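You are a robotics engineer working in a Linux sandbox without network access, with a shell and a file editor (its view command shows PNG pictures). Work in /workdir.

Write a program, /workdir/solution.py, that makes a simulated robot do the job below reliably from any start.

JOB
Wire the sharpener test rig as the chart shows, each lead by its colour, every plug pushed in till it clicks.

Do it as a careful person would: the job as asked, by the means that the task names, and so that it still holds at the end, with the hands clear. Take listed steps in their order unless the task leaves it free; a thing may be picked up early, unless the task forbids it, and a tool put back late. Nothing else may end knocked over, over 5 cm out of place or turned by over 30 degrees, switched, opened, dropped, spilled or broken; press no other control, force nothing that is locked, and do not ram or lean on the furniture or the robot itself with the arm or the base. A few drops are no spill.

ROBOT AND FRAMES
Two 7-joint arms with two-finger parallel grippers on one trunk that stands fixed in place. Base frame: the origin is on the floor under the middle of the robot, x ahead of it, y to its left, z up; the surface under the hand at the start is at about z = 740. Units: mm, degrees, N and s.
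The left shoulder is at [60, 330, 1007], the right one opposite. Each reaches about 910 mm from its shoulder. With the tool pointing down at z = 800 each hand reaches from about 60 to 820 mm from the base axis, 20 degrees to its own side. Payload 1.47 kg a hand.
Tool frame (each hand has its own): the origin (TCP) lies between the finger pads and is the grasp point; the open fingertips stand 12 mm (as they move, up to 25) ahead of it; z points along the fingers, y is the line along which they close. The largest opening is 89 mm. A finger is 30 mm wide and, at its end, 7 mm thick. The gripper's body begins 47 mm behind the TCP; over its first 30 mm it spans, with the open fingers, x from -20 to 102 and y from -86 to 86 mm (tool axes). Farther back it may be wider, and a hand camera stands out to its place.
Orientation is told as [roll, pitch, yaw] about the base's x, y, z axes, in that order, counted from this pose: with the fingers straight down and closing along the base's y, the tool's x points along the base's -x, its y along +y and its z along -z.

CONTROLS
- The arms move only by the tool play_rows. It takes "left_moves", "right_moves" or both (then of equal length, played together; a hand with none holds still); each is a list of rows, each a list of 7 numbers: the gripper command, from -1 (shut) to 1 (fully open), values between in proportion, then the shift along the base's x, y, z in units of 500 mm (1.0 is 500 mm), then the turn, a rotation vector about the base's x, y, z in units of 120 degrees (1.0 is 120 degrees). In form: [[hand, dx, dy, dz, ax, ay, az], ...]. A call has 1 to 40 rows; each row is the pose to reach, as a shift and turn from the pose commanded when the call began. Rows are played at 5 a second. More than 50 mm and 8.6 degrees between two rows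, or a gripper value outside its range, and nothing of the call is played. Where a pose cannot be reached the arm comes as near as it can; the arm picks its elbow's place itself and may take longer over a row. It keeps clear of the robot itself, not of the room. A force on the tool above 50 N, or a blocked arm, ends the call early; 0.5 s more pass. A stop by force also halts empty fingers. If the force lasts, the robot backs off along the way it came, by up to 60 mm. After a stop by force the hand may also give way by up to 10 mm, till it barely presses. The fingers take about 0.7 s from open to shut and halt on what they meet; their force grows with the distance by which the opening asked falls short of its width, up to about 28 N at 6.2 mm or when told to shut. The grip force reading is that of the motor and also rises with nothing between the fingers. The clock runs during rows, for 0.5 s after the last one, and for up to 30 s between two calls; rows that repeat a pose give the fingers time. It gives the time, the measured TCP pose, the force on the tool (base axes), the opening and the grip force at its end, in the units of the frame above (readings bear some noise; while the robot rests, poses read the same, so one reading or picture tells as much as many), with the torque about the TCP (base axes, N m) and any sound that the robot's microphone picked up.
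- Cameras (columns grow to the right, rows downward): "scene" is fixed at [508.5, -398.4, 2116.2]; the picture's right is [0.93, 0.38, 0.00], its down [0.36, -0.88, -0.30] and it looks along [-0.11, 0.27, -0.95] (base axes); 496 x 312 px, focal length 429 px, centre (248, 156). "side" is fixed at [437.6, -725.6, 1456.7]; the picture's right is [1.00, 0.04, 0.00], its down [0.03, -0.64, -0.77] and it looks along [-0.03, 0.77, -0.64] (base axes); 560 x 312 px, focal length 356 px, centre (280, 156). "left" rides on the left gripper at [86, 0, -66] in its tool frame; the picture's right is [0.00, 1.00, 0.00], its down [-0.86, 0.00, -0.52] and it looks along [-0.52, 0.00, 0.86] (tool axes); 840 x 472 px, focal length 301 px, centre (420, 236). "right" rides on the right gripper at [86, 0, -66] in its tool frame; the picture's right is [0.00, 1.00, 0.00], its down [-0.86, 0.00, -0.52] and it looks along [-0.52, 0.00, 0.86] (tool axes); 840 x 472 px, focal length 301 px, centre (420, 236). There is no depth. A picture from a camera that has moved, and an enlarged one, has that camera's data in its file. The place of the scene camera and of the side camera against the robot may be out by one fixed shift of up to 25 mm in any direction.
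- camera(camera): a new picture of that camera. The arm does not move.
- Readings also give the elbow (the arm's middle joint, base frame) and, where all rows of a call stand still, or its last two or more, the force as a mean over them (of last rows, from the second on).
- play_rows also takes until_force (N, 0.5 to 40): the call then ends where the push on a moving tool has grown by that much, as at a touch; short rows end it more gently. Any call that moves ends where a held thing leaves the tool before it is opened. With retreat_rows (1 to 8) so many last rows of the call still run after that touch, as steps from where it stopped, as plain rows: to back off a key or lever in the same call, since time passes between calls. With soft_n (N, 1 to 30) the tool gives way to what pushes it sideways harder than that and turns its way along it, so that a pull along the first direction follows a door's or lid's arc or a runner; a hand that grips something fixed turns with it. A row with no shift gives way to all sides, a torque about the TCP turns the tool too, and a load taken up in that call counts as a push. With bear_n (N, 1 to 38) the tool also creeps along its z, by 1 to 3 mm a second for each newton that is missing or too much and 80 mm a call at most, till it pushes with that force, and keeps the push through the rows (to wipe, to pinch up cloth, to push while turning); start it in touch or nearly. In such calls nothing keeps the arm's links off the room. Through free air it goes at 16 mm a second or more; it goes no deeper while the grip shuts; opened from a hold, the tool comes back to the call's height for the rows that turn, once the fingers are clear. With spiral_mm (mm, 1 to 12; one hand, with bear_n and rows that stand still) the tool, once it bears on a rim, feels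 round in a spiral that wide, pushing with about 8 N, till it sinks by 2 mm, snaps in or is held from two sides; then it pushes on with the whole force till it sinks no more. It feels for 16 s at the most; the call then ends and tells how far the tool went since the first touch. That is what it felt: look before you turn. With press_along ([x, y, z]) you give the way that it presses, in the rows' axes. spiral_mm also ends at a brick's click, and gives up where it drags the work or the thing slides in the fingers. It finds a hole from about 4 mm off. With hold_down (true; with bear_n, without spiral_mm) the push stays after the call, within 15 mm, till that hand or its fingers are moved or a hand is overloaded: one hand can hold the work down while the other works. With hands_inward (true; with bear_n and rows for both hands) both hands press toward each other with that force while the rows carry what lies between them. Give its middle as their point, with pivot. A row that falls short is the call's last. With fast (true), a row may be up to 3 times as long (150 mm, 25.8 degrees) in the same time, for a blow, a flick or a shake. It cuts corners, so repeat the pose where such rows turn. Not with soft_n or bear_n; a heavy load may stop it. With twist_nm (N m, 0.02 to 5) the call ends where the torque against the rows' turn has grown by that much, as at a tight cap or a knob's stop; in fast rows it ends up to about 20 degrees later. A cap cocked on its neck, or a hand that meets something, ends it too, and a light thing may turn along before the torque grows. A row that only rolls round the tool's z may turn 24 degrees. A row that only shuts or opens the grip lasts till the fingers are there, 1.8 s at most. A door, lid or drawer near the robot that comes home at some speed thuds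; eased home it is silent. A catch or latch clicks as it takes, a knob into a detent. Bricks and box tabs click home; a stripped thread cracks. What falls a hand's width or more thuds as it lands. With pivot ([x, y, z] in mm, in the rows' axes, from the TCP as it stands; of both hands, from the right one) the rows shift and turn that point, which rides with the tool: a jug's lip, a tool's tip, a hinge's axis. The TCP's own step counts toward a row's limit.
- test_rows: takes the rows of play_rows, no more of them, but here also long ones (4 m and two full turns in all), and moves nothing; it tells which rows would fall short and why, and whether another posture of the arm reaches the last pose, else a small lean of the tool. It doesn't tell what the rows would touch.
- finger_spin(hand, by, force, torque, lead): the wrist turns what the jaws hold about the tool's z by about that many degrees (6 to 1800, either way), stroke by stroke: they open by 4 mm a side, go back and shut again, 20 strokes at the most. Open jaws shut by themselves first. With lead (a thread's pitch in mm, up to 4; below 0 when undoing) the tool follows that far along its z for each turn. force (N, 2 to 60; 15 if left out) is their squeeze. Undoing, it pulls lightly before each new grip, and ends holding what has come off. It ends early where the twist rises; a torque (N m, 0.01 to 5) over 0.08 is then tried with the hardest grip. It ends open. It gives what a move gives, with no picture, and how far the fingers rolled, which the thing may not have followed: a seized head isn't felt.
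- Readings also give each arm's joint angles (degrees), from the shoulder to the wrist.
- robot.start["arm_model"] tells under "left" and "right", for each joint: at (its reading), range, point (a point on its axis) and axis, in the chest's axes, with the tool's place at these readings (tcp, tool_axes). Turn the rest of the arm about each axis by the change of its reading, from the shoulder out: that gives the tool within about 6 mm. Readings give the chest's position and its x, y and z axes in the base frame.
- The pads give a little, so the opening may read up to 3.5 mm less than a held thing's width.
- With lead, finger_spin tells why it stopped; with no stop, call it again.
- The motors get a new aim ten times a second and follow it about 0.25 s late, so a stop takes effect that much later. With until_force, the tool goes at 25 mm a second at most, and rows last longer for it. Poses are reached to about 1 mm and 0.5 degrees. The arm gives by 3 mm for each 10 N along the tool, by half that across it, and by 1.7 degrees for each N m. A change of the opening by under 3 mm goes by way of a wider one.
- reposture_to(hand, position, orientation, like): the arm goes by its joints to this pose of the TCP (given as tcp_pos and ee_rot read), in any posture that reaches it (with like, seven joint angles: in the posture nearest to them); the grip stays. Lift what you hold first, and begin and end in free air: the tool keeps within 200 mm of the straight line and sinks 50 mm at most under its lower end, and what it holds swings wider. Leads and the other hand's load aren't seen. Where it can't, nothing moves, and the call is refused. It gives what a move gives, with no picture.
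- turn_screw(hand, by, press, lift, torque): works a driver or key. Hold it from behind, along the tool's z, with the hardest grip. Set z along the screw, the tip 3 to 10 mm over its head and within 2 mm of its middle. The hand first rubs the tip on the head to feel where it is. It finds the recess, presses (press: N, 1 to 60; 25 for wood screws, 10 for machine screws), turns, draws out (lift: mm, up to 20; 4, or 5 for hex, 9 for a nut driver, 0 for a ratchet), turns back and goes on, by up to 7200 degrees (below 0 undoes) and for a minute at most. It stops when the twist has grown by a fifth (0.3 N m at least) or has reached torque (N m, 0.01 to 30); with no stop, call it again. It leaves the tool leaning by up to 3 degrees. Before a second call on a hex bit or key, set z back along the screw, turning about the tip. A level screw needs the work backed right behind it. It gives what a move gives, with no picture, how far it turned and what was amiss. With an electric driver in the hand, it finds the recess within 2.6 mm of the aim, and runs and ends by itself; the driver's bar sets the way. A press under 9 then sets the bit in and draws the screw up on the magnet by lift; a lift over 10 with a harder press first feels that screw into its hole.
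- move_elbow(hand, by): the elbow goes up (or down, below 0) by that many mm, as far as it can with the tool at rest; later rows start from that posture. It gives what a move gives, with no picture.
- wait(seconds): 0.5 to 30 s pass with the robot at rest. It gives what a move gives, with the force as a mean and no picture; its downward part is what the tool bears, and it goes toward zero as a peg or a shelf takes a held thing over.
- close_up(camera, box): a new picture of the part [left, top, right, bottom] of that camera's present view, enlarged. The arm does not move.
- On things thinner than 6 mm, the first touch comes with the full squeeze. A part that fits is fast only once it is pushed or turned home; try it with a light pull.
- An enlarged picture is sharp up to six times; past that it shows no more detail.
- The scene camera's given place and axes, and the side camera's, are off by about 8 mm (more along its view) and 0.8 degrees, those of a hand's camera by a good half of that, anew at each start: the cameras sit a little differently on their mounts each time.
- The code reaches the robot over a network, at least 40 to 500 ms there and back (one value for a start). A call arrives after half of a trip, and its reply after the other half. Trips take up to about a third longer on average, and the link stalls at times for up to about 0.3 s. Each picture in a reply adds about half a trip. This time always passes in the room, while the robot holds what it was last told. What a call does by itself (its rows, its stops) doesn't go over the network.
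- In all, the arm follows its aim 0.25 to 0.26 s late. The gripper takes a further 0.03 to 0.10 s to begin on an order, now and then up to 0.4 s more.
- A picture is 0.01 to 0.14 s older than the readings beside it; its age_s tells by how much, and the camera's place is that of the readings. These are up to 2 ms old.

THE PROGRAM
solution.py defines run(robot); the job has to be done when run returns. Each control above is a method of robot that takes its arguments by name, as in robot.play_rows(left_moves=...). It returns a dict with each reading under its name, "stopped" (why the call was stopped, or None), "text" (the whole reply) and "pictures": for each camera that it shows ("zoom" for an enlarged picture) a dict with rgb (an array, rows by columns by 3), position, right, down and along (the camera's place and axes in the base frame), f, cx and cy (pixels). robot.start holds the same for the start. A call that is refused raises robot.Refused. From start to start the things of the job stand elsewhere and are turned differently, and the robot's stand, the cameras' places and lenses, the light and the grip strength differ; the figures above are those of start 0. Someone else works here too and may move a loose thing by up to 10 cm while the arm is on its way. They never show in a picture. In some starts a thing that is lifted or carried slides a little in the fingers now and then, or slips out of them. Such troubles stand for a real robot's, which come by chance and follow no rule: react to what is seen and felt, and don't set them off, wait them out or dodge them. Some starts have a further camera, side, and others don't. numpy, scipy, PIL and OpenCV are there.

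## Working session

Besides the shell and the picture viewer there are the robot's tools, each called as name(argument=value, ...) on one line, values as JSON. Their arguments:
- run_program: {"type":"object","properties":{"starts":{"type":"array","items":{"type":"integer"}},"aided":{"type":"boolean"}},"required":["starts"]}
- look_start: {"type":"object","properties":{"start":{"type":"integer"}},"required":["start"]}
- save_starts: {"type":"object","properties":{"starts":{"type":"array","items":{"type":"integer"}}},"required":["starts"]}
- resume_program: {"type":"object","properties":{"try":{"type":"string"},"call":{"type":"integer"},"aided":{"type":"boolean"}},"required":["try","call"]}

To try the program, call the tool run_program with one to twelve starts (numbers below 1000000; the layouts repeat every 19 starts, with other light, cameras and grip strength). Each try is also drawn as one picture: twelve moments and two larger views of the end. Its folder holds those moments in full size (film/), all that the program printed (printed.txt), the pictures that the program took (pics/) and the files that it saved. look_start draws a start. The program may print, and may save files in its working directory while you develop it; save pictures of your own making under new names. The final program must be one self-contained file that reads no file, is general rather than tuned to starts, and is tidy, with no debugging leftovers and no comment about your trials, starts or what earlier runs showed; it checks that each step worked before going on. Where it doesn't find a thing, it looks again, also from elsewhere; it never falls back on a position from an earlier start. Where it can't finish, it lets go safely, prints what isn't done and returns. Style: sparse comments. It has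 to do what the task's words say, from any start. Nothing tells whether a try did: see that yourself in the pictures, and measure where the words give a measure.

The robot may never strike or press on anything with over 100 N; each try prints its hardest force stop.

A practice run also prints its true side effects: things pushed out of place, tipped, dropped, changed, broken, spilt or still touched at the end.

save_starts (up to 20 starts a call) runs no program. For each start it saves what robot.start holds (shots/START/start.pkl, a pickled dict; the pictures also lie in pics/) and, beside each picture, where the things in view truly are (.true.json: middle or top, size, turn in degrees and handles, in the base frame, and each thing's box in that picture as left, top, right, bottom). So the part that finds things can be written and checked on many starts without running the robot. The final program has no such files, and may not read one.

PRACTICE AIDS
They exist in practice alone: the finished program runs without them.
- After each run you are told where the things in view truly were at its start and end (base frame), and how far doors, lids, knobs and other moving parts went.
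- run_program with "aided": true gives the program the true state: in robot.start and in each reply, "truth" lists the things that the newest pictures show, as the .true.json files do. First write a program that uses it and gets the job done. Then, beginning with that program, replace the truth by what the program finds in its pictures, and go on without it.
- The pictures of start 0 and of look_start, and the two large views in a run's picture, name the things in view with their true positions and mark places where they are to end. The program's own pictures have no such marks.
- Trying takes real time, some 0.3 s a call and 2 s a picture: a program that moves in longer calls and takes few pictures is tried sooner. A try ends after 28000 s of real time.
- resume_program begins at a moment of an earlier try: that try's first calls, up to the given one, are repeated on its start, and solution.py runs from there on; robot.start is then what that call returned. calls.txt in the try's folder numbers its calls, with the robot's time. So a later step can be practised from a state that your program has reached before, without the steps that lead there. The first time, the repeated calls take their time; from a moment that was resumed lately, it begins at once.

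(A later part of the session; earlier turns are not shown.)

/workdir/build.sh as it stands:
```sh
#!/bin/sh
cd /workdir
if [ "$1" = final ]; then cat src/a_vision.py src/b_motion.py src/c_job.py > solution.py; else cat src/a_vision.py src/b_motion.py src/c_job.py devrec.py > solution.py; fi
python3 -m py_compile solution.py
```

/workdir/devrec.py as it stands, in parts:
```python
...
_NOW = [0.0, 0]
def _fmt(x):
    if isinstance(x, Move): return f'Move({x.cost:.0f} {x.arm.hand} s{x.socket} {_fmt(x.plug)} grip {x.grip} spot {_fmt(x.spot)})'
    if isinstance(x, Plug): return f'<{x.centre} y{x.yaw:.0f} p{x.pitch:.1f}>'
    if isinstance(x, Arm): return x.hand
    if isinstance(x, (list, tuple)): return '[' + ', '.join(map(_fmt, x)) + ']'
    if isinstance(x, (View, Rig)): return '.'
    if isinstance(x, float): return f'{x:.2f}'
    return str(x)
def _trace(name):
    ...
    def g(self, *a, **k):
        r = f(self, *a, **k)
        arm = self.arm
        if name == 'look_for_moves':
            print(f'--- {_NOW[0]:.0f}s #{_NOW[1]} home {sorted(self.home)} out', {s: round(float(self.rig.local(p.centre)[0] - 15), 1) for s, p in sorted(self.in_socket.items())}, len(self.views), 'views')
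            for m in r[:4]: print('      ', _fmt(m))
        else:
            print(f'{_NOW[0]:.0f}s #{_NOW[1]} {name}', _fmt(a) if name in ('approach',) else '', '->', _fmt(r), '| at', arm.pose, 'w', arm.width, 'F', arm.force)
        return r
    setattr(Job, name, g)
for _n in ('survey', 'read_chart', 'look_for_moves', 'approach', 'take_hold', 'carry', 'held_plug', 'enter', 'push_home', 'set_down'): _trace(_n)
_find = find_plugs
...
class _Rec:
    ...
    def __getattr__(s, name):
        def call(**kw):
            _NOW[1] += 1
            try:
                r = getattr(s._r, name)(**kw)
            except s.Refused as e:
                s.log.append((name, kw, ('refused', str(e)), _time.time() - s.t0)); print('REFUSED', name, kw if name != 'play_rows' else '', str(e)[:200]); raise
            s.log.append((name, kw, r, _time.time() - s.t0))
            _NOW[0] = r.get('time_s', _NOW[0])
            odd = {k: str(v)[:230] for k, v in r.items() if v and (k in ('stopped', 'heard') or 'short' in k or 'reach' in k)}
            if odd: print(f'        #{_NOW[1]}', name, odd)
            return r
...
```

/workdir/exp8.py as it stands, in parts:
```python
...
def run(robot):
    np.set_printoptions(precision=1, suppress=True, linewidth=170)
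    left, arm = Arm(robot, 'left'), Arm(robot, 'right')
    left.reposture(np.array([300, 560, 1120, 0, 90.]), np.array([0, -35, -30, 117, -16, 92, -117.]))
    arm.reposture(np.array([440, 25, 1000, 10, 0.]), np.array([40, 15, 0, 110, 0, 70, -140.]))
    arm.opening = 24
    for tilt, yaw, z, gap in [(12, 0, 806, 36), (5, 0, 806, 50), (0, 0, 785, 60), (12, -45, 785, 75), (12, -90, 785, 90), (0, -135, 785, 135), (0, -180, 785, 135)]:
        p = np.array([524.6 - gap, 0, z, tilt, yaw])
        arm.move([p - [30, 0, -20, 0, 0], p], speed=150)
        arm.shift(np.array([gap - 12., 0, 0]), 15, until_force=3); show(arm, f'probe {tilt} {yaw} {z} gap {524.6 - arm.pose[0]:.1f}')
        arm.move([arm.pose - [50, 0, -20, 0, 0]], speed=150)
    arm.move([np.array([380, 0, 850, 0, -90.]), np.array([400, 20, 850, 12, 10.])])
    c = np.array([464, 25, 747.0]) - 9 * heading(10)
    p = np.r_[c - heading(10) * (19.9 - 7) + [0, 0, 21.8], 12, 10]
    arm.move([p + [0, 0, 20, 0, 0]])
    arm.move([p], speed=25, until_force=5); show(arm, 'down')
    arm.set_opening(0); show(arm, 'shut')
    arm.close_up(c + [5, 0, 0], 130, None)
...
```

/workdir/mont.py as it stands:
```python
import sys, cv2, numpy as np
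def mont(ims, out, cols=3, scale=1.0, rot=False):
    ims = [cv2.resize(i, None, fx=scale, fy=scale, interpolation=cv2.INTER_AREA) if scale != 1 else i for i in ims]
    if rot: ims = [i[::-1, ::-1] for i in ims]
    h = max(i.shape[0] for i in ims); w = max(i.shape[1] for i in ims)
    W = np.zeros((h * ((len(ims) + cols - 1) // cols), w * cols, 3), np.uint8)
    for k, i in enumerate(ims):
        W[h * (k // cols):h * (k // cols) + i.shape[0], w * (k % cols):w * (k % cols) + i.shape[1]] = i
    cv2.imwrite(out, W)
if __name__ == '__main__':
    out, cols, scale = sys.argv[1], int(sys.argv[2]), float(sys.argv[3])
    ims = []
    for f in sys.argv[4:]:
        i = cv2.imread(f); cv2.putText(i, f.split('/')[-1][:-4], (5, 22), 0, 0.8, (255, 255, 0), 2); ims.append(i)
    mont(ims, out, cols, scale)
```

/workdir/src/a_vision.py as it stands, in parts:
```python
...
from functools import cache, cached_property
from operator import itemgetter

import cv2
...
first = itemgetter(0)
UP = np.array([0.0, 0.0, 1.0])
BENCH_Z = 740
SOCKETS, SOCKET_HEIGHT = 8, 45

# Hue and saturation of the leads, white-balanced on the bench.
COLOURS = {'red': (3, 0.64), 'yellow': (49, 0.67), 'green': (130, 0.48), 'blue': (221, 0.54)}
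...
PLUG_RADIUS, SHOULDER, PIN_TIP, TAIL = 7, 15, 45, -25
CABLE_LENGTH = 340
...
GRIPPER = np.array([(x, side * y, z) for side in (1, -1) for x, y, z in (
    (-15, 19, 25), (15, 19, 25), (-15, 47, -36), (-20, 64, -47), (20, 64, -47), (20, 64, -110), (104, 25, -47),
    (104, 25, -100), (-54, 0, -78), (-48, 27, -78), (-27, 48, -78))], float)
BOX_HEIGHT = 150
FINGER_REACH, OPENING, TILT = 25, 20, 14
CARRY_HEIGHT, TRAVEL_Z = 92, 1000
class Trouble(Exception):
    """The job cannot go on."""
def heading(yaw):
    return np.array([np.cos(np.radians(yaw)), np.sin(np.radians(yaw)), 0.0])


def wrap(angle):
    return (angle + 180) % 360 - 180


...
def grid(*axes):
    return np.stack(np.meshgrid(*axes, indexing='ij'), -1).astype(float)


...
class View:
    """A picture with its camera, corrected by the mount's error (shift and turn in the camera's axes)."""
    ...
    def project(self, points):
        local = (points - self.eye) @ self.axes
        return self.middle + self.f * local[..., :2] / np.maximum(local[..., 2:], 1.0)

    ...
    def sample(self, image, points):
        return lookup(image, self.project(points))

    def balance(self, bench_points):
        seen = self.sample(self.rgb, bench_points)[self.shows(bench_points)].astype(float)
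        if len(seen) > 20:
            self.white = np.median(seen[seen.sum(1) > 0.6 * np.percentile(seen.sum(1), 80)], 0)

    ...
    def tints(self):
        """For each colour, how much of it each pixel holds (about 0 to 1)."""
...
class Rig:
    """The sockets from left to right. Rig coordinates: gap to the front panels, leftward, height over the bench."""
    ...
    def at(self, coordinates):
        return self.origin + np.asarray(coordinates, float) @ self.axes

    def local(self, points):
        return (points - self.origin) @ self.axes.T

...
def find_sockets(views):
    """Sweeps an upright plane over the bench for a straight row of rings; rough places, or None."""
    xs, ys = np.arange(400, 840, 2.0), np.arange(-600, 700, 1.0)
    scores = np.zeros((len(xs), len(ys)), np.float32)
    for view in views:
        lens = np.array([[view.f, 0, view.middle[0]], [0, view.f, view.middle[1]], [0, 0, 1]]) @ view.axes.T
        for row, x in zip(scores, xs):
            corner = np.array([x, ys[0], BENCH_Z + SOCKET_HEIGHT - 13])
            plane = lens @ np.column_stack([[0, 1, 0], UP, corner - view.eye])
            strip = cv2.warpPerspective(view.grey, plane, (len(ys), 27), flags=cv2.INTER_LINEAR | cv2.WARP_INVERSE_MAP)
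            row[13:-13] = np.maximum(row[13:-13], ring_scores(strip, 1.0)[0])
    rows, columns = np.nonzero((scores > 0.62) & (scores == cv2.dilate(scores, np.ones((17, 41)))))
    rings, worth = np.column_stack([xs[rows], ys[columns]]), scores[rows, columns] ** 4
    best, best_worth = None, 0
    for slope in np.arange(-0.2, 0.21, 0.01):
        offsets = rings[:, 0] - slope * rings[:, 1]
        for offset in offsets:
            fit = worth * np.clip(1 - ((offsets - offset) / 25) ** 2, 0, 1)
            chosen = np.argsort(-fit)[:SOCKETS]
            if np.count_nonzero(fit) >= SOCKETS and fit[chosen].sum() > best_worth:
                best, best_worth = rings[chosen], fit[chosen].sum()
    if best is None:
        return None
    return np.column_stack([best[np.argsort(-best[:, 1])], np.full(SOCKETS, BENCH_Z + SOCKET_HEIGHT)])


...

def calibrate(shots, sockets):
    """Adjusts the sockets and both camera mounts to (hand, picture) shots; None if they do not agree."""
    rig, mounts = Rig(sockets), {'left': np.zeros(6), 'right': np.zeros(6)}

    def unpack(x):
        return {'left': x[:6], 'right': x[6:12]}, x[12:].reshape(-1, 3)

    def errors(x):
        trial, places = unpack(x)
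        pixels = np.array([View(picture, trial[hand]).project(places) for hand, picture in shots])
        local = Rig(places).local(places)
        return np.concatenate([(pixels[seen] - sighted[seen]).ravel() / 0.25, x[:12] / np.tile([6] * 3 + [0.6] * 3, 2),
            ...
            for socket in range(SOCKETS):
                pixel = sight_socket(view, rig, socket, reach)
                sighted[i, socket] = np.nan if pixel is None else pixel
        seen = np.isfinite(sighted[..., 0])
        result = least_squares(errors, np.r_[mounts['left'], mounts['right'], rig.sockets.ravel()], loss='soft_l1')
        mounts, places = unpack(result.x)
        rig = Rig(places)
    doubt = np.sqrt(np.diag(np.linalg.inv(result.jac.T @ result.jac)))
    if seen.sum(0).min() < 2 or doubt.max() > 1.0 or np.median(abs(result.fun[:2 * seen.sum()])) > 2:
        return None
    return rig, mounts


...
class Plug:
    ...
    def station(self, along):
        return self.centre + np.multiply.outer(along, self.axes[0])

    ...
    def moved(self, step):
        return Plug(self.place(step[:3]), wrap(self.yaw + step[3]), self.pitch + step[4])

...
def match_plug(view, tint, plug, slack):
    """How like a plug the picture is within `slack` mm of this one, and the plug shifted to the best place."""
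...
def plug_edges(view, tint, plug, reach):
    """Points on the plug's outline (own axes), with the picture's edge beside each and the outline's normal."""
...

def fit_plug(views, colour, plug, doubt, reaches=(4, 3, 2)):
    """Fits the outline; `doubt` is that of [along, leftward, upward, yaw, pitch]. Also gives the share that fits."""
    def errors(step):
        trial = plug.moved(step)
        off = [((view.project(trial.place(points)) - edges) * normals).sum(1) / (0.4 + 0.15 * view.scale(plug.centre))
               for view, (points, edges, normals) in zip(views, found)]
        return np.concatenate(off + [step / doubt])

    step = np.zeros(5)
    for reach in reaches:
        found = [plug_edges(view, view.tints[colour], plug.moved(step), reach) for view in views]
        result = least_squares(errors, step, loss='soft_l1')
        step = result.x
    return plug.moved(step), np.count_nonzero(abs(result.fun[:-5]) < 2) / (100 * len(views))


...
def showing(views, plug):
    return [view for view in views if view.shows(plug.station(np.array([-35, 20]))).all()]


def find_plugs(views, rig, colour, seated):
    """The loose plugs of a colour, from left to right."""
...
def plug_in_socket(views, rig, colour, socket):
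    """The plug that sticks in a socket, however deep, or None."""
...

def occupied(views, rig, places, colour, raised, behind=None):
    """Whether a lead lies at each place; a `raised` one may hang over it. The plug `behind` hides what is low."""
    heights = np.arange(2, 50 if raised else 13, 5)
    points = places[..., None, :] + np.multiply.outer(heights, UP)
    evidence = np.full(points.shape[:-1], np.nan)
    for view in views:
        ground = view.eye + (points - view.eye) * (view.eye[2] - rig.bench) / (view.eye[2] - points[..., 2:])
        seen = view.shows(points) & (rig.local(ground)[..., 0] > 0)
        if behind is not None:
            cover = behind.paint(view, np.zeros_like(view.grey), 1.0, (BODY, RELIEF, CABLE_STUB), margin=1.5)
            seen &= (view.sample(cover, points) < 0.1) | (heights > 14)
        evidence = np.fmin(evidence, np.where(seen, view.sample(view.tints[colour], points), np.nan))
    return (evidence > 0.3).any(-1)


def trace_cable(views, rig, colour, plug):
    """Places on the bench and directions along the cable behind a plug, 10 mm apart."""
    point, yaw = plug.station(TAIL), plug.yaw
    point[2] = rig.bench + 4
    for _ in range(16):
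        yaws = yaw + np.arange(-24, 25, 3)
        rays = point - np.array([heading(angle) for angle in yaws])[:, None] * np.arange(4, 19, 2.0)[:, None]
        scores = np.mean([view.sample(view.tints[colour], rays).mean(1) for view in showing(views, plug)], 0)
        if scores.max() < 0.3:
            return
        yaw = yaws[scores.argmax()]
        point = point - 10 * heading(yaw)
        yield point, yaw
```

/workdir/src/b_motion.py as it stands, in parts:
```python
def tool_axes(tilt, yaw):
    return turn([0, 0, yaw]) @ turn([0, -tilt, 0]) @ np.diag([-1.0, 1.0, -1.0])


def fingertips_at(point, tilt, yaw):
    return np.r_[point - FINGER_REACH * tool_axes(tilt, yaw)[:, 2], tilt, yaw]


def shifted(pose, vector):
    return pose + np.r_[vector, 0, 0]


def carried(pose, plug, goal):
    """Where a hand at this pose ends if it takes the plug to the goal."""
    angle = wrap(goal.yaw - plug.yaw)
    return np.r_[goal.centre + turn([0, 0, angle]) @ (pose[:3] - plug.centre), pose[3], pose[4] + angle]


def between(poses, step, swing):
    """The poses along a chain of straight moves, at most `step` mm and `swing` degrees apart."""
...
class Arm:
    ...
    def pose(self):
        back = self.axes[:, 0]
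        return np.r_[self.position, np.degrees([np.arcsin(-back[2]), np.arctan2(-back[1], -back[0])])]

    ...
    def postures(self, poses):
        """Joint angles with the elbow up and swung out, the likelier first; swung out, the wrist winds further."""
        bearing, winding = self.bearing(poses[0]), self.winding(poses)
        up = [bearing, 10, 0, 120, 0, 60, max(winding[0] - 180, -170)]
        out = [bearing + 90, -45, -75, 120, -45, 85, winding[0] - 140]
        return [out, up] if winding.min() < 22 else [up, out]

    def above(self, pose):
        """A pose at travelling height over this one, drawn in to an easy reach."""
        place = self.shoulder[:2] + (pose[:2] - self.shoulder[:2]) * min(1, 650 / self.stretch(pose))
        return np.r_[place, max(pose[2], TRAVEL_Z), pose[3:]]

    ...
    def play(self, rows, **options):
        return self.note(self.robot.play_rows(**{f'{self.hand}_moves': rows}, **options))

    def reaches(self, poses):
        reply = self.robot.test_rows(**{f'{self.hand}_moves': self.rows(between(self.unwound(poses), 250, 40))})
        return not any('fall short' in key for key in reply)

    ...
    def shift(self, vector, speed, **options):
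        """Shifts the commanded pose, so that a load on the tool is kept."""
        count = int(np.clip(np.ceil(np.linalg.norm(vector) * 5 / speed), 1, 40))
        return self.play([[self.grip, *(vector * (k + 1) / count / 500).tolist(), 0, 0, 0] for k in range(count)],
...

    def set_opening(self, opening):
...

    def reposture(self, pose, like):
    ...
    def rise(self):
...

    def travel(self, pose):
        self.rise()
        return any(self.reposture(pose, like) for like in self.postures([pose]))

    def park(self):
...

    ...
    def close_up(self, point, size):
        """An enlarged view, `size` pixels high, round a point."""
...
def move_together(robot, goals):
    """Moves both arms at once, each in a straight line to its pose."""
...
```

```bash
cd /workdir; head -18 runs/012_start0/printed.txt | sed 's/"right joints allow[^]]*\]//' | cut -c1-420; python3 mont.py v/a.png 3 0.5 $(ls runs/012_start0/pics/*zoom.png | tail -5)
```

```text
before 41.7 [465.7, -29.6, 806.4] [0.1, -13.8, 0.1] F [-0.3, -0.3, -0.3] w 13.8 None None {}
spiral 0 0 60.8 [494.0, -29.4, 805.2] [-2.1, -11.8, 0.4] F [-8.8, -1.0, -0.8] w 13.8 None None {, 'the right tool went since the first touch': [6.0, 0.7, -0.7]}
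back 63.2 [461.3, -29.6, 808.4] [-2.1, -12.7, 0.4] F [-0.2, -0.3, -0.1] w 13.5 None None {}
before 65.2 [465.9, -27.2, 805.8] [-2.3, -12.4, -0.1] F [-2.1, -3.7, 0.9] w 13.5 None None {}
spiral 4 0 69.1 [478.5, -29.9, 807.2] [-1.5, -10.0, 1.8] F [-1.0, -0.9, 0.5] w 13.9 None stopped in row 5 (right hand): it sank and bears again, or is held from two sides; the commanded pose is now the measured one {, 'the right tool went since the first touch': [8.5, -2.3, 1.2], 'stopped in row 5 (right hand)': 'it sank and bears again, or is held from two sides; the commanded pose is now the measured one'}
back 71.5 [455.9, -29.4, 806.5] [-1.5, -10.1, 1.9] F [0.2, -0.6, 0.3] w 13.4 None None {}
before 73.5 [466.4, -30.8, 802.9] [-1.5, -10.0, 1.9] F [0.3, -0.6, -0.1] w 13.4 None None {}
spiral 0 -4.5 79.6 [479.3, -29.3, 807.4] [-2.0, -7.8, 1.4] F [0.2, 0.8, -0.3] w 13.4 None stopped in row 5 (right hand): it sank and bears again, or is held from two sides; the commanded pose is now the measured one {, 'the right tool went since the first touch': [10.2, 1.1, 4.8], 'stopped in row 5 (right hand)': 'it sank and bears again, or is held from two sides; the commanded pose is now the measured one'}
back 81.9 [455.7, -29.5, 807.0] [-2.0, -7.8, 1.4] F [0.3, 1.0, -0.2] w 13.4 None None {}
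before 83.9 [466.5, -29.6, 811.3] [-2.0, -7.7, 1.4] F [-0.3, -0.3, -0.5] w 13.4 None None {}
spiral 0 4.5 87.3 [478.2, -29.6, 809.5] [-2.3, -7.0, 1.6] F [0.9, 0.3, -0.5] w 13.4 None stopped in row 5 (right hand): it sank and bears again, or is held from two sides; the commanded pose is now the measured one {, 'the right tool went since the first touch': [6.8, 0.1, -1.4], 'stopped in row 5 (right hand)': 'it sank and bears again, or is held from two sides; the commanded pose is now the measured one'}
back 89.7 [456.1, -29.0, 809.8] [-2.2, -7.0, 1.6] F [-0.4, -0.1, 0.3] w 13.4 None None {}
before 91.7 [462.7, -31.8, 810.6] [-2.2, -6.7, 2.1] F [-5.0, 2.2, -0.2] w 13.4 None None {}
spiral -4 4 95.5 [480.0, -29.4, 809.3] [-2.7, -6.4, 0.3] F [0.7, 0.9, -0.4] w 13.4 None stopped in row 5 (right hand): it sank and bears again, or is held from two sides; the commanded pose is now the measured one {, 'the right tool went since the first touch': [17.2, 2.9, -1.1], 'stopped in row 5 (right hand)': 'it sank and bears again, or is held from two sides; the commanded pose is now the measured one'}
back 97.9 [454.9, -29.2, 809.4] [-2.7, -6.4, 0.3] F [0.3, 0.2, -0.2] w 13.4 None None {}
full 103.4 [498.0, -31.9, 816.8] [-1.9, -8.5, -1.1] F [0.6, 0.4, 1.8] w 0.0 None stopped in row 5 (right hand): the held thing left the tool; the commanded pose is now the measured one {, 'the right tool went since the first touch': [35.2, -2.9, 10.0], 'stopped in row 5 (right hand)': 'the held thing left the tool; the commanded pose is now the measured one'}
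pull 104.6 [496.7, -32.1, 816.7] [-1.9, -8.6, -1.0] F [2.4, 0.0, 2.8] w 0.0 None None {}
pull 105.7 [494.1, -31.6, 816.4] [-1.9, -8.5, -1.0] F [1.1, 0.5, 2.5] w 0.0 None None {}
```

View /workdir/v/a.png

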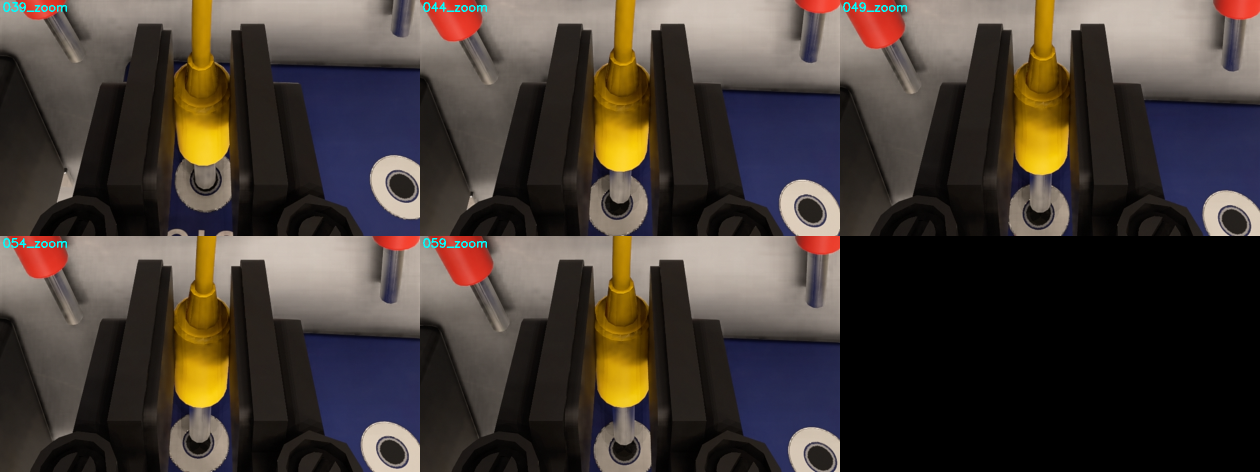

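```bash
cd /workdir; cp -r src src_v1; python3 - <<'E'
import re
p='src/a_vision.py'; s=open(p).read()
s=s.replace("from operator import itemgetter\n","from itertools import combinations, permutations\nfrom operator import itemgetter\n")
s=s.replace("SOCKETS, SOCKET_HEIGHT = 8, 45\n","SOCKETS, SOCKET_HEIGHT, SOCKET_SPACING = 8, 45, 40\n")
s=s.replace("np.ones((17, 41))","np.ones((21, 2 * SOCKET_SPACING - 15))")
s=s.replace('''    if seen.sum(0).min() < 2 or doubt.max() > 1.0 or np.median(abs(result.fun[:2 * seen.sum()])) > 2:
        return None
    return rig, mounts
''','''    sure = (seen.sum(0).min() >= 2 and doubt.max() < 1 and np.median(abs(result.fun[:2 * seen.sum()])) < 2
            and np.diff(rig.across).max() < -SOCKET_SPACING)
    return rig, mounts, sure
''')
s=s.replace('''    """Adjusts the sockets and both camera mounts to (hand, picture) shots; None if they do not agree."""
    rig, mounts = Rig(sockets), {'left': np.zeros(6), 'right': np.zeros(6)}
''','''    """Adjusts the sockets and both camera mounts to (hand, picture) shots, and tells whether all agrees."""
    rig = Rig(sockets)
''').replace("def calibrate(shots, sockets):","def calibrate(shots, sockets, mounts):")
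s=s.replace('''def fit_plug(views, colour, plug, doubt, reaches=(4, 3, 2)):
    """Fits the outline; `doubt` is that of [along, leftward, upward, yaw, pitch]. Also gives the share that fits."""
    def errors(step):
        trial = plug.moved(step)
        off = [((view.project(trial.place(points)) - edges) * normals).sum(1) / (0.4 + 0.15 * view.scale(plug.centre))
               for view, (points, edges, normals) in zip(views, found)]
        return np.concatenate(off + [step / doubt])

    step = np.zeros(5)
    for reach in reaches:
        found = [plug_edges(view, view.tints[colour], plug.moved(step), reach) for view in views]
        result = least_squares(errors, step, loss='soft_l1')
        step = result.x
    return plug.moved(step), np.count_nonzero(abs(result.fun[:-5]) < 2) / (100 * len(views))
''','''def fit_plug(views, colour, plug, doubt, reaches=(4, 3, 2), flanks=True):
    """Fits the outline; `doubt` is that of [along, leftward, upward, yaw, pitch]. Also gives the length that fits."""
    def errors(step):
        trial, off = plug.moved(step * doubt), []
        for view, (points, edges, normals) in zip(views, found):
            scale = view.scale(plug.centre)
            apart = ((view.project(trial.place(points)) - edges) * normals).sum(1) - 0.15 * scale
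            off.append(apart[flanks | (abs(normals[:, 0]) < 0.9)] / (0.4 + 0.15 * scale))
        return np.concatenate(off + [step])

    step = np.zeros(5)
    for reach in reaches:
        found = [plug_edges(view, view.tints[colour], plug.moved(step * doubt), reach) for view in views]
        result = least_squares(errors, step, loss='soft_l1')
        step = result.x
    return plug.moved(step * doubt), np.count_nonzero(abs(result.fun[:-5]) < 2)
''')
s=s.replace('''def occupied(''','''def plug_in_fingers(view, colour, usual):
    """The held plug, which may have slid along or pitched from its `usual` place between the pads, or None."""
    tint = view.tints[colour]
    tint[:, abs(np.arange(tint.shape[1]) - view.project(usual.centre)[0]) > 9.5 * view.scale(usual.centre)] = 0
    for pitches in ([0], range(-35, 36, 7)):
        score, plug = max((match_plug(view, tint, Plug(usual.centre, usual.yaw, usual.pitch + pitch), 7)
                           for pitch in pitches), key=first)
        plug = Plug(usual.station((plug.centre - usual.centre) @ usual.axes[0]), usual.yaw, plug.pitch)
        plug, length = fit_plug([view], colour, plug, np.array([10, 0, 0, 0, 15]), (3, 2, 1.2), flanks=False)
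        if score > 0.72 and length >= 10:
            off = plug.pitch - usual.pitch
            return Plug(plug.centre, plug.yaw, usual.pitch + off ** 3 / (off ** 2 + 6))
    return None


def occupied(''')
s=s.replace('''    for _ in range(16):
        yaws''','''    for _ in range(20):
        yaws''')
open(p,'w').write(s)
E
cat > src/c_job.py <<'E'


def body_grip(plug):
    """The grip for plugging in: the fingers end behind the plug's shoulder and lean the wrist off the panels."""
    return fingertips_at(plug.station(-4.5) - 2.4 * UP, TILT, plug.yaw)


def strikes(grip, plugs):
    """Whether the gripper would meet one of these raised plugs on its way down."""
    for plug in plugs:
        points = plug.station(np.arange(TAIL, SHOULDER + 1, 10.0))[:, None] - np.outer([-7, 0, 15, 30, 45], UP)
        x, y, z = ((points.reshape(-1, 3) - grip[:3]) @ tool_axes(*grip[3:])).T
        fingers = (abs(x) < 23) & (abs(y) < 26 + 0.4 * (FINGER_REACH - z))
        camera = (z < -44) & (x > 0) & (x < 112) & (abs(y) < 33)
        if (fingers | camera).any():
            return True
    return False


@dataclass
class Move:
    """A way to take a plug to its socket or, with an `end`, to lay it where it is easier to take.

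    `behind` tells how far behind the middle of the plug the lead is held.
    """
    cost: float
    arm: Arm
    socket: int
    plug: Plug
    grip: np.ndarray
    end: np.ndarray = None
    behind: float = 0


class Job:
    def __init__(self, robot):
        self.robot = robot
        self.arms = [Arm(robot, 'left'), Arm(robot, 'right')]
        self.arm = self.arms[1]
        self.rig = self.chart = None
        self.views, self.in_socket, self.clicked, self.tried = [], {}, set(), []

    @property
    def home(self):
        return {socket for socket in self.clicked if self.looks_home(socket)}

    def looks_home(self, socket):
        return socket in self.in_socket and self.rig.local(self.in_socket[socket].centre)[0] < SHOULDER + 3.5

    def sockets_of(self, colour):
        return [socket for socket in range(SOCKETS) if self.chart[socket] == colour]

    def seated(self, colour):
        return [plug for socket, plug in self.in_socket.items() if self.chart[socket] == colour]

    def run(self):
        self.survey()
        self.read_chart()
        for _ in range(40):
            moves = self.look_for_moves()
            if len(self.home) == SOCKETS:
                return
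            move = next((move for move in moves if self.approach(move)), None)
            if move is None:
                raise Trouble('no plug that is still loose can be seen and reached')
            if not self.perform(move) or move.end is not None:
                self.tried.append(move)
        raise Trouble('too many attempts failed')

    # Getting to know the rig

    def survey(self):
        for x, y, z, tilt in ((360, 200, 1020, 28), (420, 240, 1060, 24), (330, 170, 1090, 18)):
            waiting = self.arms
            for _ in range(2):
                waiting = [arm for arm in waiting if not arm.travel(np.array([x, -y * arm.side, z, tilt, 0.0]))]
            shots = [(arm.hand, arm.picture()) for arm in self.arms]
            sockets = find_sockets([View(picture) for _, picture in shots])
            if sockets is None:
                continue
            self.rig = Rig(sockets)
            for stand in ((110, 140, 20, 30), (130, 130, 36, 10), (140, 320, 32, 0)):
                self.face_rig(*stand)
                shots += [(arm.hand, arm.picture()) for arm in self.arms]
            _, mounts, _ = calibrate(shots, sockets, {arm.hand: arm.mount for arm in self.arms})
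            sockets = find_sockets([View(picture, mounts[hand]) for hand, picture in shots[:2] + shots[-2:]])
            if sockets is None:
                continue
            self.rig, mounts, sure = calibrate(shots, sockets, mounts)
            if sure:
                for arm, (_, picture) in zip(self.arms, shots):
                    view = View(picture, mounts[arm.hand])
                    view.balance(self.bench_points)
                    arm.mount, arm.white = mounts[arm.hand], view.white
                return
        raise Trouble('the sockets were not found')

    @property
    def bench_points(self):
        return self.rig.at(grid(np.arange(30, 290, 10), np.arange(-320, 400, 10), [0])[:, :, 0])

    def face_rig(self, gap, height, tilt, splay, aside=0):
        middle = np.clip(self.rig.origin[1] - 15, -35, 65) + aside - self.rig.origin[1]
        move_together(self.robot, {arm: np.r_[self.rig.at([gap, middle - 165 * arm.side, height]), tilt,
                                              self.rig.yaw - splay * arm.side] for arm in self.arms})

    def read_chart(self):
        for stand in ((140, 360, 30, 5, 50), (170, 380, 36, 5, -50), (120, 400, 20, 10, 0), None):
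            for arm in self.arms:
                self.chart = read_chart(arm.close_up(self.rig.at([-270, 0, 130]), 200), self.rig)
                if self.chart is not None:
                    return
            if stand is not None:
                self.face_rig(*stand)
        raise Trouble('the chart could not be read')

    # Looking

    def take_turn(self, arm):
        for other in self.arms:
            if other is not arm:
                other.park()
        self.arm = arm

    def look(self, arm, back):
        self.take_turn(arm)
        for y in sorted((30 * arm.side, -230 * arm.side), key=lambda y: abs(y - arm.position[1])):
            arm.travel(np.r_[self.rig.at([124 + back, y - self.rig.origin[1], 320]), -8, self.rig.yaw])
            self.views.append(arm.view(self.bench_points))
        for socket, colour in enumerate(self.chart):
            views = showing(self.views, self.rig.seated(socket))
            if views:
                self.in_socket[socket] = plug_in_socket(views, self.rig, colour, socket)
        self.in_socket = {socket: plug for socket, plug in self.in_socket.items() if plug is not None}

    def look_for_moves(self):
        """The moves that are open, best first; looks from more places while something is unclear."""
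        self.views, moves = [], []
        order = sorted(self.arms, key=lambda arm: arm is not self.arm)
        for count, (arm, back) in enumerate([(order[0], 0), (order[1], 0), (order[1], 80), (order[0], 80)], 1):
            self.look(arm, back)
            if len(self.home) == SOCKETS:
                if all(showing(self.views, plug) for plug in self.in_socket.values()):
                    break
            elif count > 1 or self.home == self.clicked:
                moves = sorted(self.moves(lay=count > 1), key=lambda move: move.cost)
                if moves and moves[0].cost < (500, 1500, 1500, np.inf)[count - 1]:
                    break
        self.clicked = self.home
        return moves

    # Choosing

    def clearance(self, pose):
        """The room between the gripper and the instruments."""
        gap, _, height = self.rig.local(pose[:3] + GRIPPER @ tool_axes(*pose[3:]).T).T
        return gap[height < BOX_HEIGHT + 10].min(initial=np.inf)

    def cramped(self, grip, seated):
        return self.clearance(grip) < 5 or strikes(grip, seated)

    def crowded(self, places, colours, plug=None):
        """Where leads of these colours lie at or hang over these places on the bench."""
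        taken = np.zeros(places.shape[:-1], bool)
        for colour in colours:
            taken |= occupied(self.views, self.rig, places, colour, bool(self.seated(colour)), plug)
        return taken

    def patch(self, point, yaw, along, across):
        axes = np.array([heading(yaw), heading(yaw + 90)])
        return np.r_[point[:2], self.rig.bench] + grid(along, across) @ axes

    def hindrance(self, grip, colour, plug):
        """What a grip costs for the cables under or, worse, between the fingers."""
        if self.cramped(grip, self.in_socket.values()):
            return np.inf
        across = np.arange(-18, 19, 2)
        places = self.patch(fingertips(grip), grip[4], np.arange(-16, 17, 2), across)
        taken = self.crowded(places, COLOURS.keys() - {colour}, plug)
        taken |= occupied(self.views, self.rig, places, colour, False, plug) & (abs(across) > 11)
        return 2000 * taken.mean() + 900 * (taken[:, abs(across) < 11].sum() > 3)

    def moves(self, lay):
        for socket in self.in_socket.keys() - self.home:
            yield from self.by_either_arm(0, socket, self.in_socket[socket], body_grip(self.in_socket[socket]))
        loose = {colour: find_plugs(self.views, self.rig, colour, self.seated(colour))
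                 for colour in COLOURS if len(self.seated(colour)) < 2}
        harm = {(a, b): sum(self.harm(a, loose[a], b, plug) for plug in loose[b]) for a, b in permutations(loose, 2)}
        orders = {order: sum(harm[pair] for pair in combinations(order, 2)) for order in permutations(loose)}
        for colour, plugs in loose.items():
            empty = [socket for socket in self.sockets_of(colour) if socket not in self.in_socket]
            haste = min(cost for order, cost in orders.items() if order[0] == colour) - min(orders.values())
            for i, plug in enumerate(plugs):
                grip = body_grip(plug)
                cost = haste + self.hindrance(grip, colour, plug)
                for j, socket in enumerate(empty):
                    extra = 0 if len(empty) == 1 else 500 if len(plugs) == 1 else (
                        150 + 300 * (i != j) + self.upset(socket, empty[1 - j], plugs[1 - i], i != j))
                    yield from self.by_either_arm(cost + extra, socket, plug, grip)
                if lay:
                    yield from self.laying_moves(700 + haste / 2, empty[min(i, len(empty) - 1)], plug)

    def harm(self, colour, ends, other, plug):
        """What it costs a loose plug of another lead if the lead of this colour, with these ends, is wired first."""
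        left, right = self.sockets_of(colour)
        middle, half = self.rig.across[[left, right]].mean(), (self.rig.across[left] - self.rig.across[right]) / 2
        depth = np.sqrt(max(2 * (CABLE_LENGTH / np.pi) ** 2 - half ** 2, 400))
        angles = np.linspace(0, np.pi, 30)
        loop = np.column_stack([SHOULDER - TAIL + depth * np.sin(angles), middle + half * np.cos(angles)])
        loop = np.vstack([[0, loop[0, 1]], loop, [0, loop[-1, 1]]]).astype(np.float32)
        inside = cv2.pointPolygonTest(loop, tuple(self.rig.local(plug.centre)[:2]), True)
        would_hook = inside > -20 and not any(left < socket < right for socket in self.sockets_of(other))
        swept = len(ends) == 2 and cv2.pointPolygonTest(cv2.convexHull(np.float32(
            [end.station(along)[:2] for end in ends for along in (0, -140)])), tuple(plug.centre[:2]), True) > -10
        return (200 * np.clip((45 - abs(inside)) / 25, 0, 1) + 500 * would_hook + 200 * swept
                + 500 * strikes(body_grip(plug), [self.rig.seated(left), self.rig.seated(right)]))

    def upset(self, socket, mate, partner, crossed):
        """What it costs to plug in here first: the lead's other plug is turned and dragged this way."""
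        anchor = self.rig.seated(socket)
        span = np.linalg.norm(anchor.station(TAIL) - partner.station(TAIL))
        pull = (anchor.station(TAIL - 100) - partner.centre) * [1, 1, 0]
        yaw = self.rig.yaw - np.sign(pull @ self.rig.left) * min((span - 110) / 3, 80) if span > 160 else partner.yaw
        after = Plug(partner.centre + pull * max(span - 280, 0) / np.linalg.norm(pull), yaw)
        grip = body_grip(after)
        strain = min(arm.strain([grip, carried(grip, after, self.rig.seated(mate))]) for arm in self.arms)
        apart = np.sign(mate - socket) * (self.rig.across[socket] - self.rig.local(partner.centre)[1])
        covered = 3 * max(80 - (abs(apart) if crossed else apart), 0)
        return min(strain + covered + 400 * self.cramped(grip, [anchor, *self.in_socket.values()]), 400)

    def by_either_arm(self, cost, socket, plug, grip, end=None, behind=0):
        last = carried(grip, plug, self.rig.seated(socket)) if end is None else end
        cost += 300 * sum(np.linalg.norm(grip[:3] - move.grip[:3]) < 12 for move in self.tried)
        for arm in self.arms:
            total = cost + arm.strain([grip, last]) + 30 * (arm is not self.arm)
            if total < np.inf:
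                yield Move(total, arm, socket, plug, grip, end, behind)

    def laying_moves(self, cost, socket, plug):
        colour, room = self.chart[socket], self.room(socket, plug.centre)
        holds = [(0, plug.centre, plug.yaw), (-33, plug.station(33), plug.yaw)]
        holds += [(10 * i - TAIL, point, yaw)
                  for i, (point, yaw) in enumerate(trace_cable(self.views, self.rig, colour, plug), 1)]
        for behind, point, yaw in holds:
            spot = self.best_spot(room, colour, behind)
            for skew in (0, -18, 18) if behind > 0 else (0,):
                for flip in (0, 180):
                    grip = fingertips_at(np.r_[point[:2], self.rig.bench + 1], 0, yaw + flip + skew)
                    end = fingertips_at(spot + UP, 0, grip[4] + wrap(self.rig.yaw - yaw))
                    if self.clearance(end) > 5 and any(arm.strain([grip, end]) < np.inf for arm in self.arms):
                        extra = 1.5 * abs(behind) + 2 * abs(skew) + self.hindrance(grip, colour, plug)
                        yield from self.by_either_arm(cost + extra, socket, plug, grip, end, behind)

    @property
    def floor(self):
        """The bench in front of the instruments, as places 3 mm apart."""
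        across = np.arange(self.rig.across[-1] - 40, self.rig.across[0] + 150, 3)
        return self.rig.at(grid(np.arange(40, 310, 3), across, [0])[:, :, 0])

    def room(self, socket, start):
        """What it costs to lay a plug at each place: it should lie clear and near to its socket."""
        places = self.floor
        taken = self.crowded(places, COLOURS.keys() - {self.chart[socket]}).astype(np.float32)
        cost = 4000 * cv2.blur(taken, (17, 23)) + 1500 * cv2.blur(taken, (27, 37))
        cost += 0.5 * np.linalg.norm(places - self.rig.sockets[socket], axis=-1)
        cost += 0.2 * np.linalg.norm(places - start, axis=-1)
        for place in [start] + [move.plug.centre for move in self.tried if move.socket == socket]:
            cost += 5 * np.maximum(50 - np.linalg.norm(places - place, axis=-1), 0)
        gap, across, _ = np.moveaxis(self.rig.local(places), -1, 0)
        for anchor in self.seated(self.chart[socket]):
            cost += 5 * np.maximum(70 - abs(across - self.rig.local(anchor.centre)[1]), 0)
        return np.where((gap < 120) | (gap > 240) | (across < self.rig.across[-1]), np.inf, cost)

    def best_spot(self, room, colour, behind):
        """Where to put down a lead that is held so far behind its plug, within reach of the arms and the cable."""
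        spots = self.floor - min(behind, 60) * self.rig.inward
        for arm in self.arms:
            room = room + 20 * np.maximum(300 - np.linalg.norm(spots[..., :2] - arm.shoulder[:2], axis=-1), 0)
        for anchor in self.seated(colour):
            apart = np.linalg.norm(spots - anchor.station(TAIL), axis=-1)
            room = room + 50 * np.maximum(apart - 0.75 * (CABLE_LENGTH - TAIL - behind), 0)
        return spots[np.unravel_index(room.argmin(), room.shape)]

    # Acting

    def route(self, start, end, gap):
        """From one low pose to another, over the other leads and at least `gap` from the instruments."""
        def high(pose, least):
            now, across, _ = self.rig.local(pose[:3])
            return np.r_[self.rig.at([max(now, least), across, CARRY_HEIGHT]), pose[3:]]

        poses = [high(start, 85), high(end, gap), high(end, 0)]
        poses = poses[:1] + between(poses, 400, 32)
        return [shifted(pose, min(self.clearance(pose) - 12, 0) * self.rig.inward) for pose in poses] + [end]

    def way(self, move):
        """The poses from the grip to just before the socket or just above the spot; a held cable trails its plug."""
        if move.end is not None:
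            over = shifted(move.end, 50 * UP + np.clip(move.behind, 0, 50) * self.rig.inward)
            return self.route(move.grip, over, 85)[:-1] + [shifted(move.end, 15 * UP)]
        end = carried(move.grip, move.plug, self.rig.seated(move.socket, 43))
        return self.route(move.grip, end, 85 if self.seated(self.chart[move.socket]) else 120)

    def approach(self, move):
        """Brings the hand high over the plug, in a posture from which the whole move can be played."""
        arm = move.arm
        last = carried(move.grip, move.plug, self.rig.seated(move.socket, -7)) if move.end is None else move.end
        path = [shifted(move.grip, 80 * UP), move.grip, *self.way(move), last]
        self.take_turn(arm)
        arm.rise()
        return any(arm.reposture(arm.above(move.grip), like) and arm.reaches(path)
                   for like in arm.postures([move.grip, last]))

    def perform(self, move):
        arm = move.arm
        if not (self.aim(move) and self.take_hold(move)):
            worked = False
        elif move.socket in self.in_socket:
            worked = self.push_home(arm, move.socket, carried(move.grip, move.plug, self.rig.seated(move.socket)))
        elif not self.carry(move):
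            worked = self.give_up(move)
        elif move.end is not None:
            arm.move([shifted(move.end, 1.5 * UP)], 25, until_force=4)
            worked = True
        else:
            seat = self.enter(arm, move.socket)
            worked = self.give_up(move) if seat is None else self.push_home(arm, move.socket, seat)
        arm.let_go()
        return worked

    def aim(self, move):
        """Checks from close by that the lead still lies there, and corrects the grip."""
        arm, colour = move.arm, self.chart[move.socket]
        arm.opening = OPENING
        if not arm.move([shifted(move.grip, 80 * UP)]):
            return False
        view = arm.view(self.bench_points)
        if move.behind > 0:
            across = np.arange(-9, 9.1, 0.5)
            places = self.patch(fingertips(move.grip), move.grip[4], np.arange(-12, 13, 2), across) + 3 * UP
            profile = np.minimum(view.sample(view.tints[colour], places), 0.8).mean(0)
            if profile.sum() < 3:
                return False
            move.grip = shifted(move.grip, profile @ across / profile.sum() * heading(move.grip[4] + 90))
            return True
        score, plug = match_plug(view, view.tints[colour], move.plug, 8)
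        if score > 0.7:
            plug = fit_plug([view], colour, plug, np.array([3, 3, 0.2, 5, 0.2]))[0]
            move.grip, move.plug = carried(move.grip, move.plug, plug), plug
        return score > 0.7

    def take_hold(self, move):
        arm = move.arm
        lowest = (move.grip[:3] + GRIPPER @ tool_axes(*move.grip[3:]).T)[:, 2].min() - self.rig.bench
        if lowest < 2.5:
            move.grip = shifted(move.grip, (1 - lowest) * UP)
        if not arm.move([shifted(move.grip, 20 * UP)], 120):
            return False
        arm.move([move.grip], 20, until_force=5)
        if arm.position[2] > move.grip[2] + 4:
            return False
        arm.set_opening(0)
        return 12 < arm.width < 15.5 if move.behind == 0 else 0.8 < arm.width < 10

    def tangled(self, colour):
        """Whether a lead touches one that is plugged in already."""
        others = self.crowded(self.floor, {self.chart[socket] for socket in self.in_socket} - {colour})
        return (cv2.dilate(others.astype(np.uint8), np.ones((5, 5))) & self.crowded(self.floor, [colour])).any()

    def carry(self, move):
        """Draws the pin from under whatever lies on it, then follows the way; stops if a cable gets taut."""
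        arm, colour = move.arm, self.chart[move.socket]
        under = self.patch(move.plug.centre, move.plug.yaw, np.arange(SHOULDER, PIN_TIP + 8, 2), np.arange(-6, 7, 2))
        back = 40 if move.behind == 0 and self.crowded(under, COLOURS.keys() - {colour}).any() else 4
        start = shifted(move.grip, 6 * UP - back * heading(move.plug.yaw))
        start = shifted(start, min(self.clearance(start) - 5, 0) * self.rig.inward)
        guard = {'until_force': 7} if self.tangled(colour) or move.end is not None else {}
        width = arm.width
        return arm.move([start, *self.way(move)], 130, **guard) and arm.width > max(width - 3.5, 0.5)

    def give_up(self, move):
        """Lays down on a clear spot what the hand still holds."""
        arm, here = move.arm, move.arm.pose
        if arm.width > 0.5:
            spot = self.best_spot(self.room(move.socket, fingertips(here)), self.chart[move.socket], move.behind)
            end = np.r_[spot[:2], move.grip[2] + 1.5, move.grip[3], here[4]]
            arm.move(self.route(here, shifted(end, 30 * UP), 85), 130, until_force=7)
            arm.move([np.r_[arm.position[:2], end[2], arm.pose[3:]]], 25, until_force=4)
        return False

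    def held_plug(self, arm, colour):
        """The plug as it sits in the fingers, or None."""
        _, _, _, tilt, yaw = arm.pose
        offset = arm.axes @ tool_axes(TILT, 0).T @ -body_grip(Plug(np.zeros(3), 0))[:3]
        usual = Plug(arm.position + offset, yaw, tilt - TILT)
        return plug_in_fingers(arm.close_up(usual.station(3), 140), colour, usual)

    def enter(self, arm, socket):
        """Feels the pin into the socket; gives the pose at which the plug will be home, or None."""
        inward = self.rig.inward
        for search in (False, True, True):
            plug = self.held_plug(arm, self.chart[socket])
            if plug is None:
                return None
            level = arm.pose[3] - plug.pitch
            tilt = np.clip(level, TILT - 1 + 2 * search, TILT + 10)
            tip = tool_axes(tilt, self.rig.yaw) @ arm.axes.T @ (plug.station(PIN_TIP) - arm.position)
            if abs(level - tilt) > 10 or tip @ inward < 48:
                return None
            mouth = np.r_[self.rig.sockets[socket] - tip, tilt, self.rig.yaw]
            arm.move([shifted(mouth, -6 * inward), shifted(mouth, 12 * inward)], 12, until_force=6)
            if search and (arm.position - mouth[:3]) @ inward < 6:
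                arm.play([[arm.grip, 0, 0, 0, 0, 0, 0]] * 5, bear_n=9, spiral_mm=6, press_along=inward.tolist())
            if arm.width < 12:
                return None
            if (arm.position - mouth[:3]) @ inward > 6:
                return shifted(mouth, (PIN_TIP - SHOULDER) * inward)
            arm.move([shifted(mouth, -13 * inward)], 40)
        return None

    def push_home(self, arm, socket, seat):
        """Pushes till the click; a plug that looks home already and does not yield has clicked before."""
        inward, firm = self.rig.inward, False
        arm.clicked = False
        for travel in ((seat[:3] - arm.position) @ inward + 10, 8, 10):
            firm = not arm.shift(travel * inward, 20, until_force=np.clip(30 + arm.force @ inward, 5, 30))
            if arm.clicked or arm.width < 12:
                break
        arm.shift(min(arm.force @ inward, 0) / 2.5 * inward, 25)
        if arm.clicked or (firm and self.looks_home(socket)):
            self.clicked.add(socket)
            self.in_socket[socket] = self.rig.seated(socket)
        return socket in self.clicked


def run(robot):
    job = Job(robot)
    try:
        job.run()
    except (Trouble, robot.Refused) as trouble:
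        missing = ', '.join(str(socket + 1) for socket in range(SOCKETS) if socket not in job.home)
        print(f'Not done: {trouble}. Sockets without a plug clicked home, counted from the left: {missing}')
    for arm in job.arms:
        arm.let_go()
E
python3 - <<'E'
p='/workdir/src/b_motion.py'; s=open(p).read()
s=s.replace('''def shifted(pose''','''def fingertips(pose):
    return pose[:3] + FINGER_REACH * tool_axes(*pose[3:])[:, 2]


def shifted(pose''')
s=s.replace('''    def travel(self''','''    def let_go(self):
        if self.opening == 0:
            self.set_opening(OPENING)
        self.rise()

    def travel(self''')
open(p,'w').write(s)
p='/workdir/devrec.py'; s=open(p).read()
s=s.replace("grip {x.grip} spot {_fmt(x.spot)})'","' + ('' if x.end is None else f'LAY b{x.behind} grip {x.grip} end {x.end}') + ')'")
s=s.replace("'approach', 'take_hold', 'carry', 'held_plug', 'enter', 'push_home', 'set_down'","'approach', 'aim', 'take_hold', 'carry', 'held_plug', 'enter', 'push_home', 'give_up'")
s=s.replace("print(f'{_NOW[0]:.0f}s #{_NOW[1]} {name}'","if name == 'survey': print(self.rig.sockets.T, [a.mount for a in self.arms])\n            print(f'{_NOW[0]:.0f}s #{_NOW[1]} {name}'")
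s=s.replace("str(v)[:230]","str(v)[:110]")
open(p,'w').write(s)
E
./build.sh; cat t15.py | head -40
```

```text
import pickle, time, types
exec(open('solution.py').read())
for n in (1, 16, 18):
    start, log = pickle.load(open(f'runs/008_start{n}/log.pkl','rb'))
    sockets, mounts = pickle.load(open(f'cal{n}.pkl', 'rb'))
    job = Job(types.SimpleNamespace(start=start)); job.rig = Rig(sockets); job.chart = ('red', 'yellow', 'red', 'green', 'yellow', 'blue', 'green', 'blue')
    job.views = [View(start['pictures'][h], mounts[h]) for h in ('left', 'right')]
    for v in job.views: v.balance(job.bench_points)
    t = time.time(); print([plug_in_socket(job.views, job.rig, c, s) for s, c in enumerate(job.chart)], time.time() - t)
    for lay in (False, True):
        t = time.time(); moves = sorted(job.moves(lay), key=lambda m: m.cost); print(time.time() - t, len(moves))
        for m in [m for m in moves if (m.spot is not None) == lay][:14 if not lay else 4]: print('   ', _fmt(m))
    print(np.array(job.route(moves[0].grip, job.destination(moves[0]), 120)))
```

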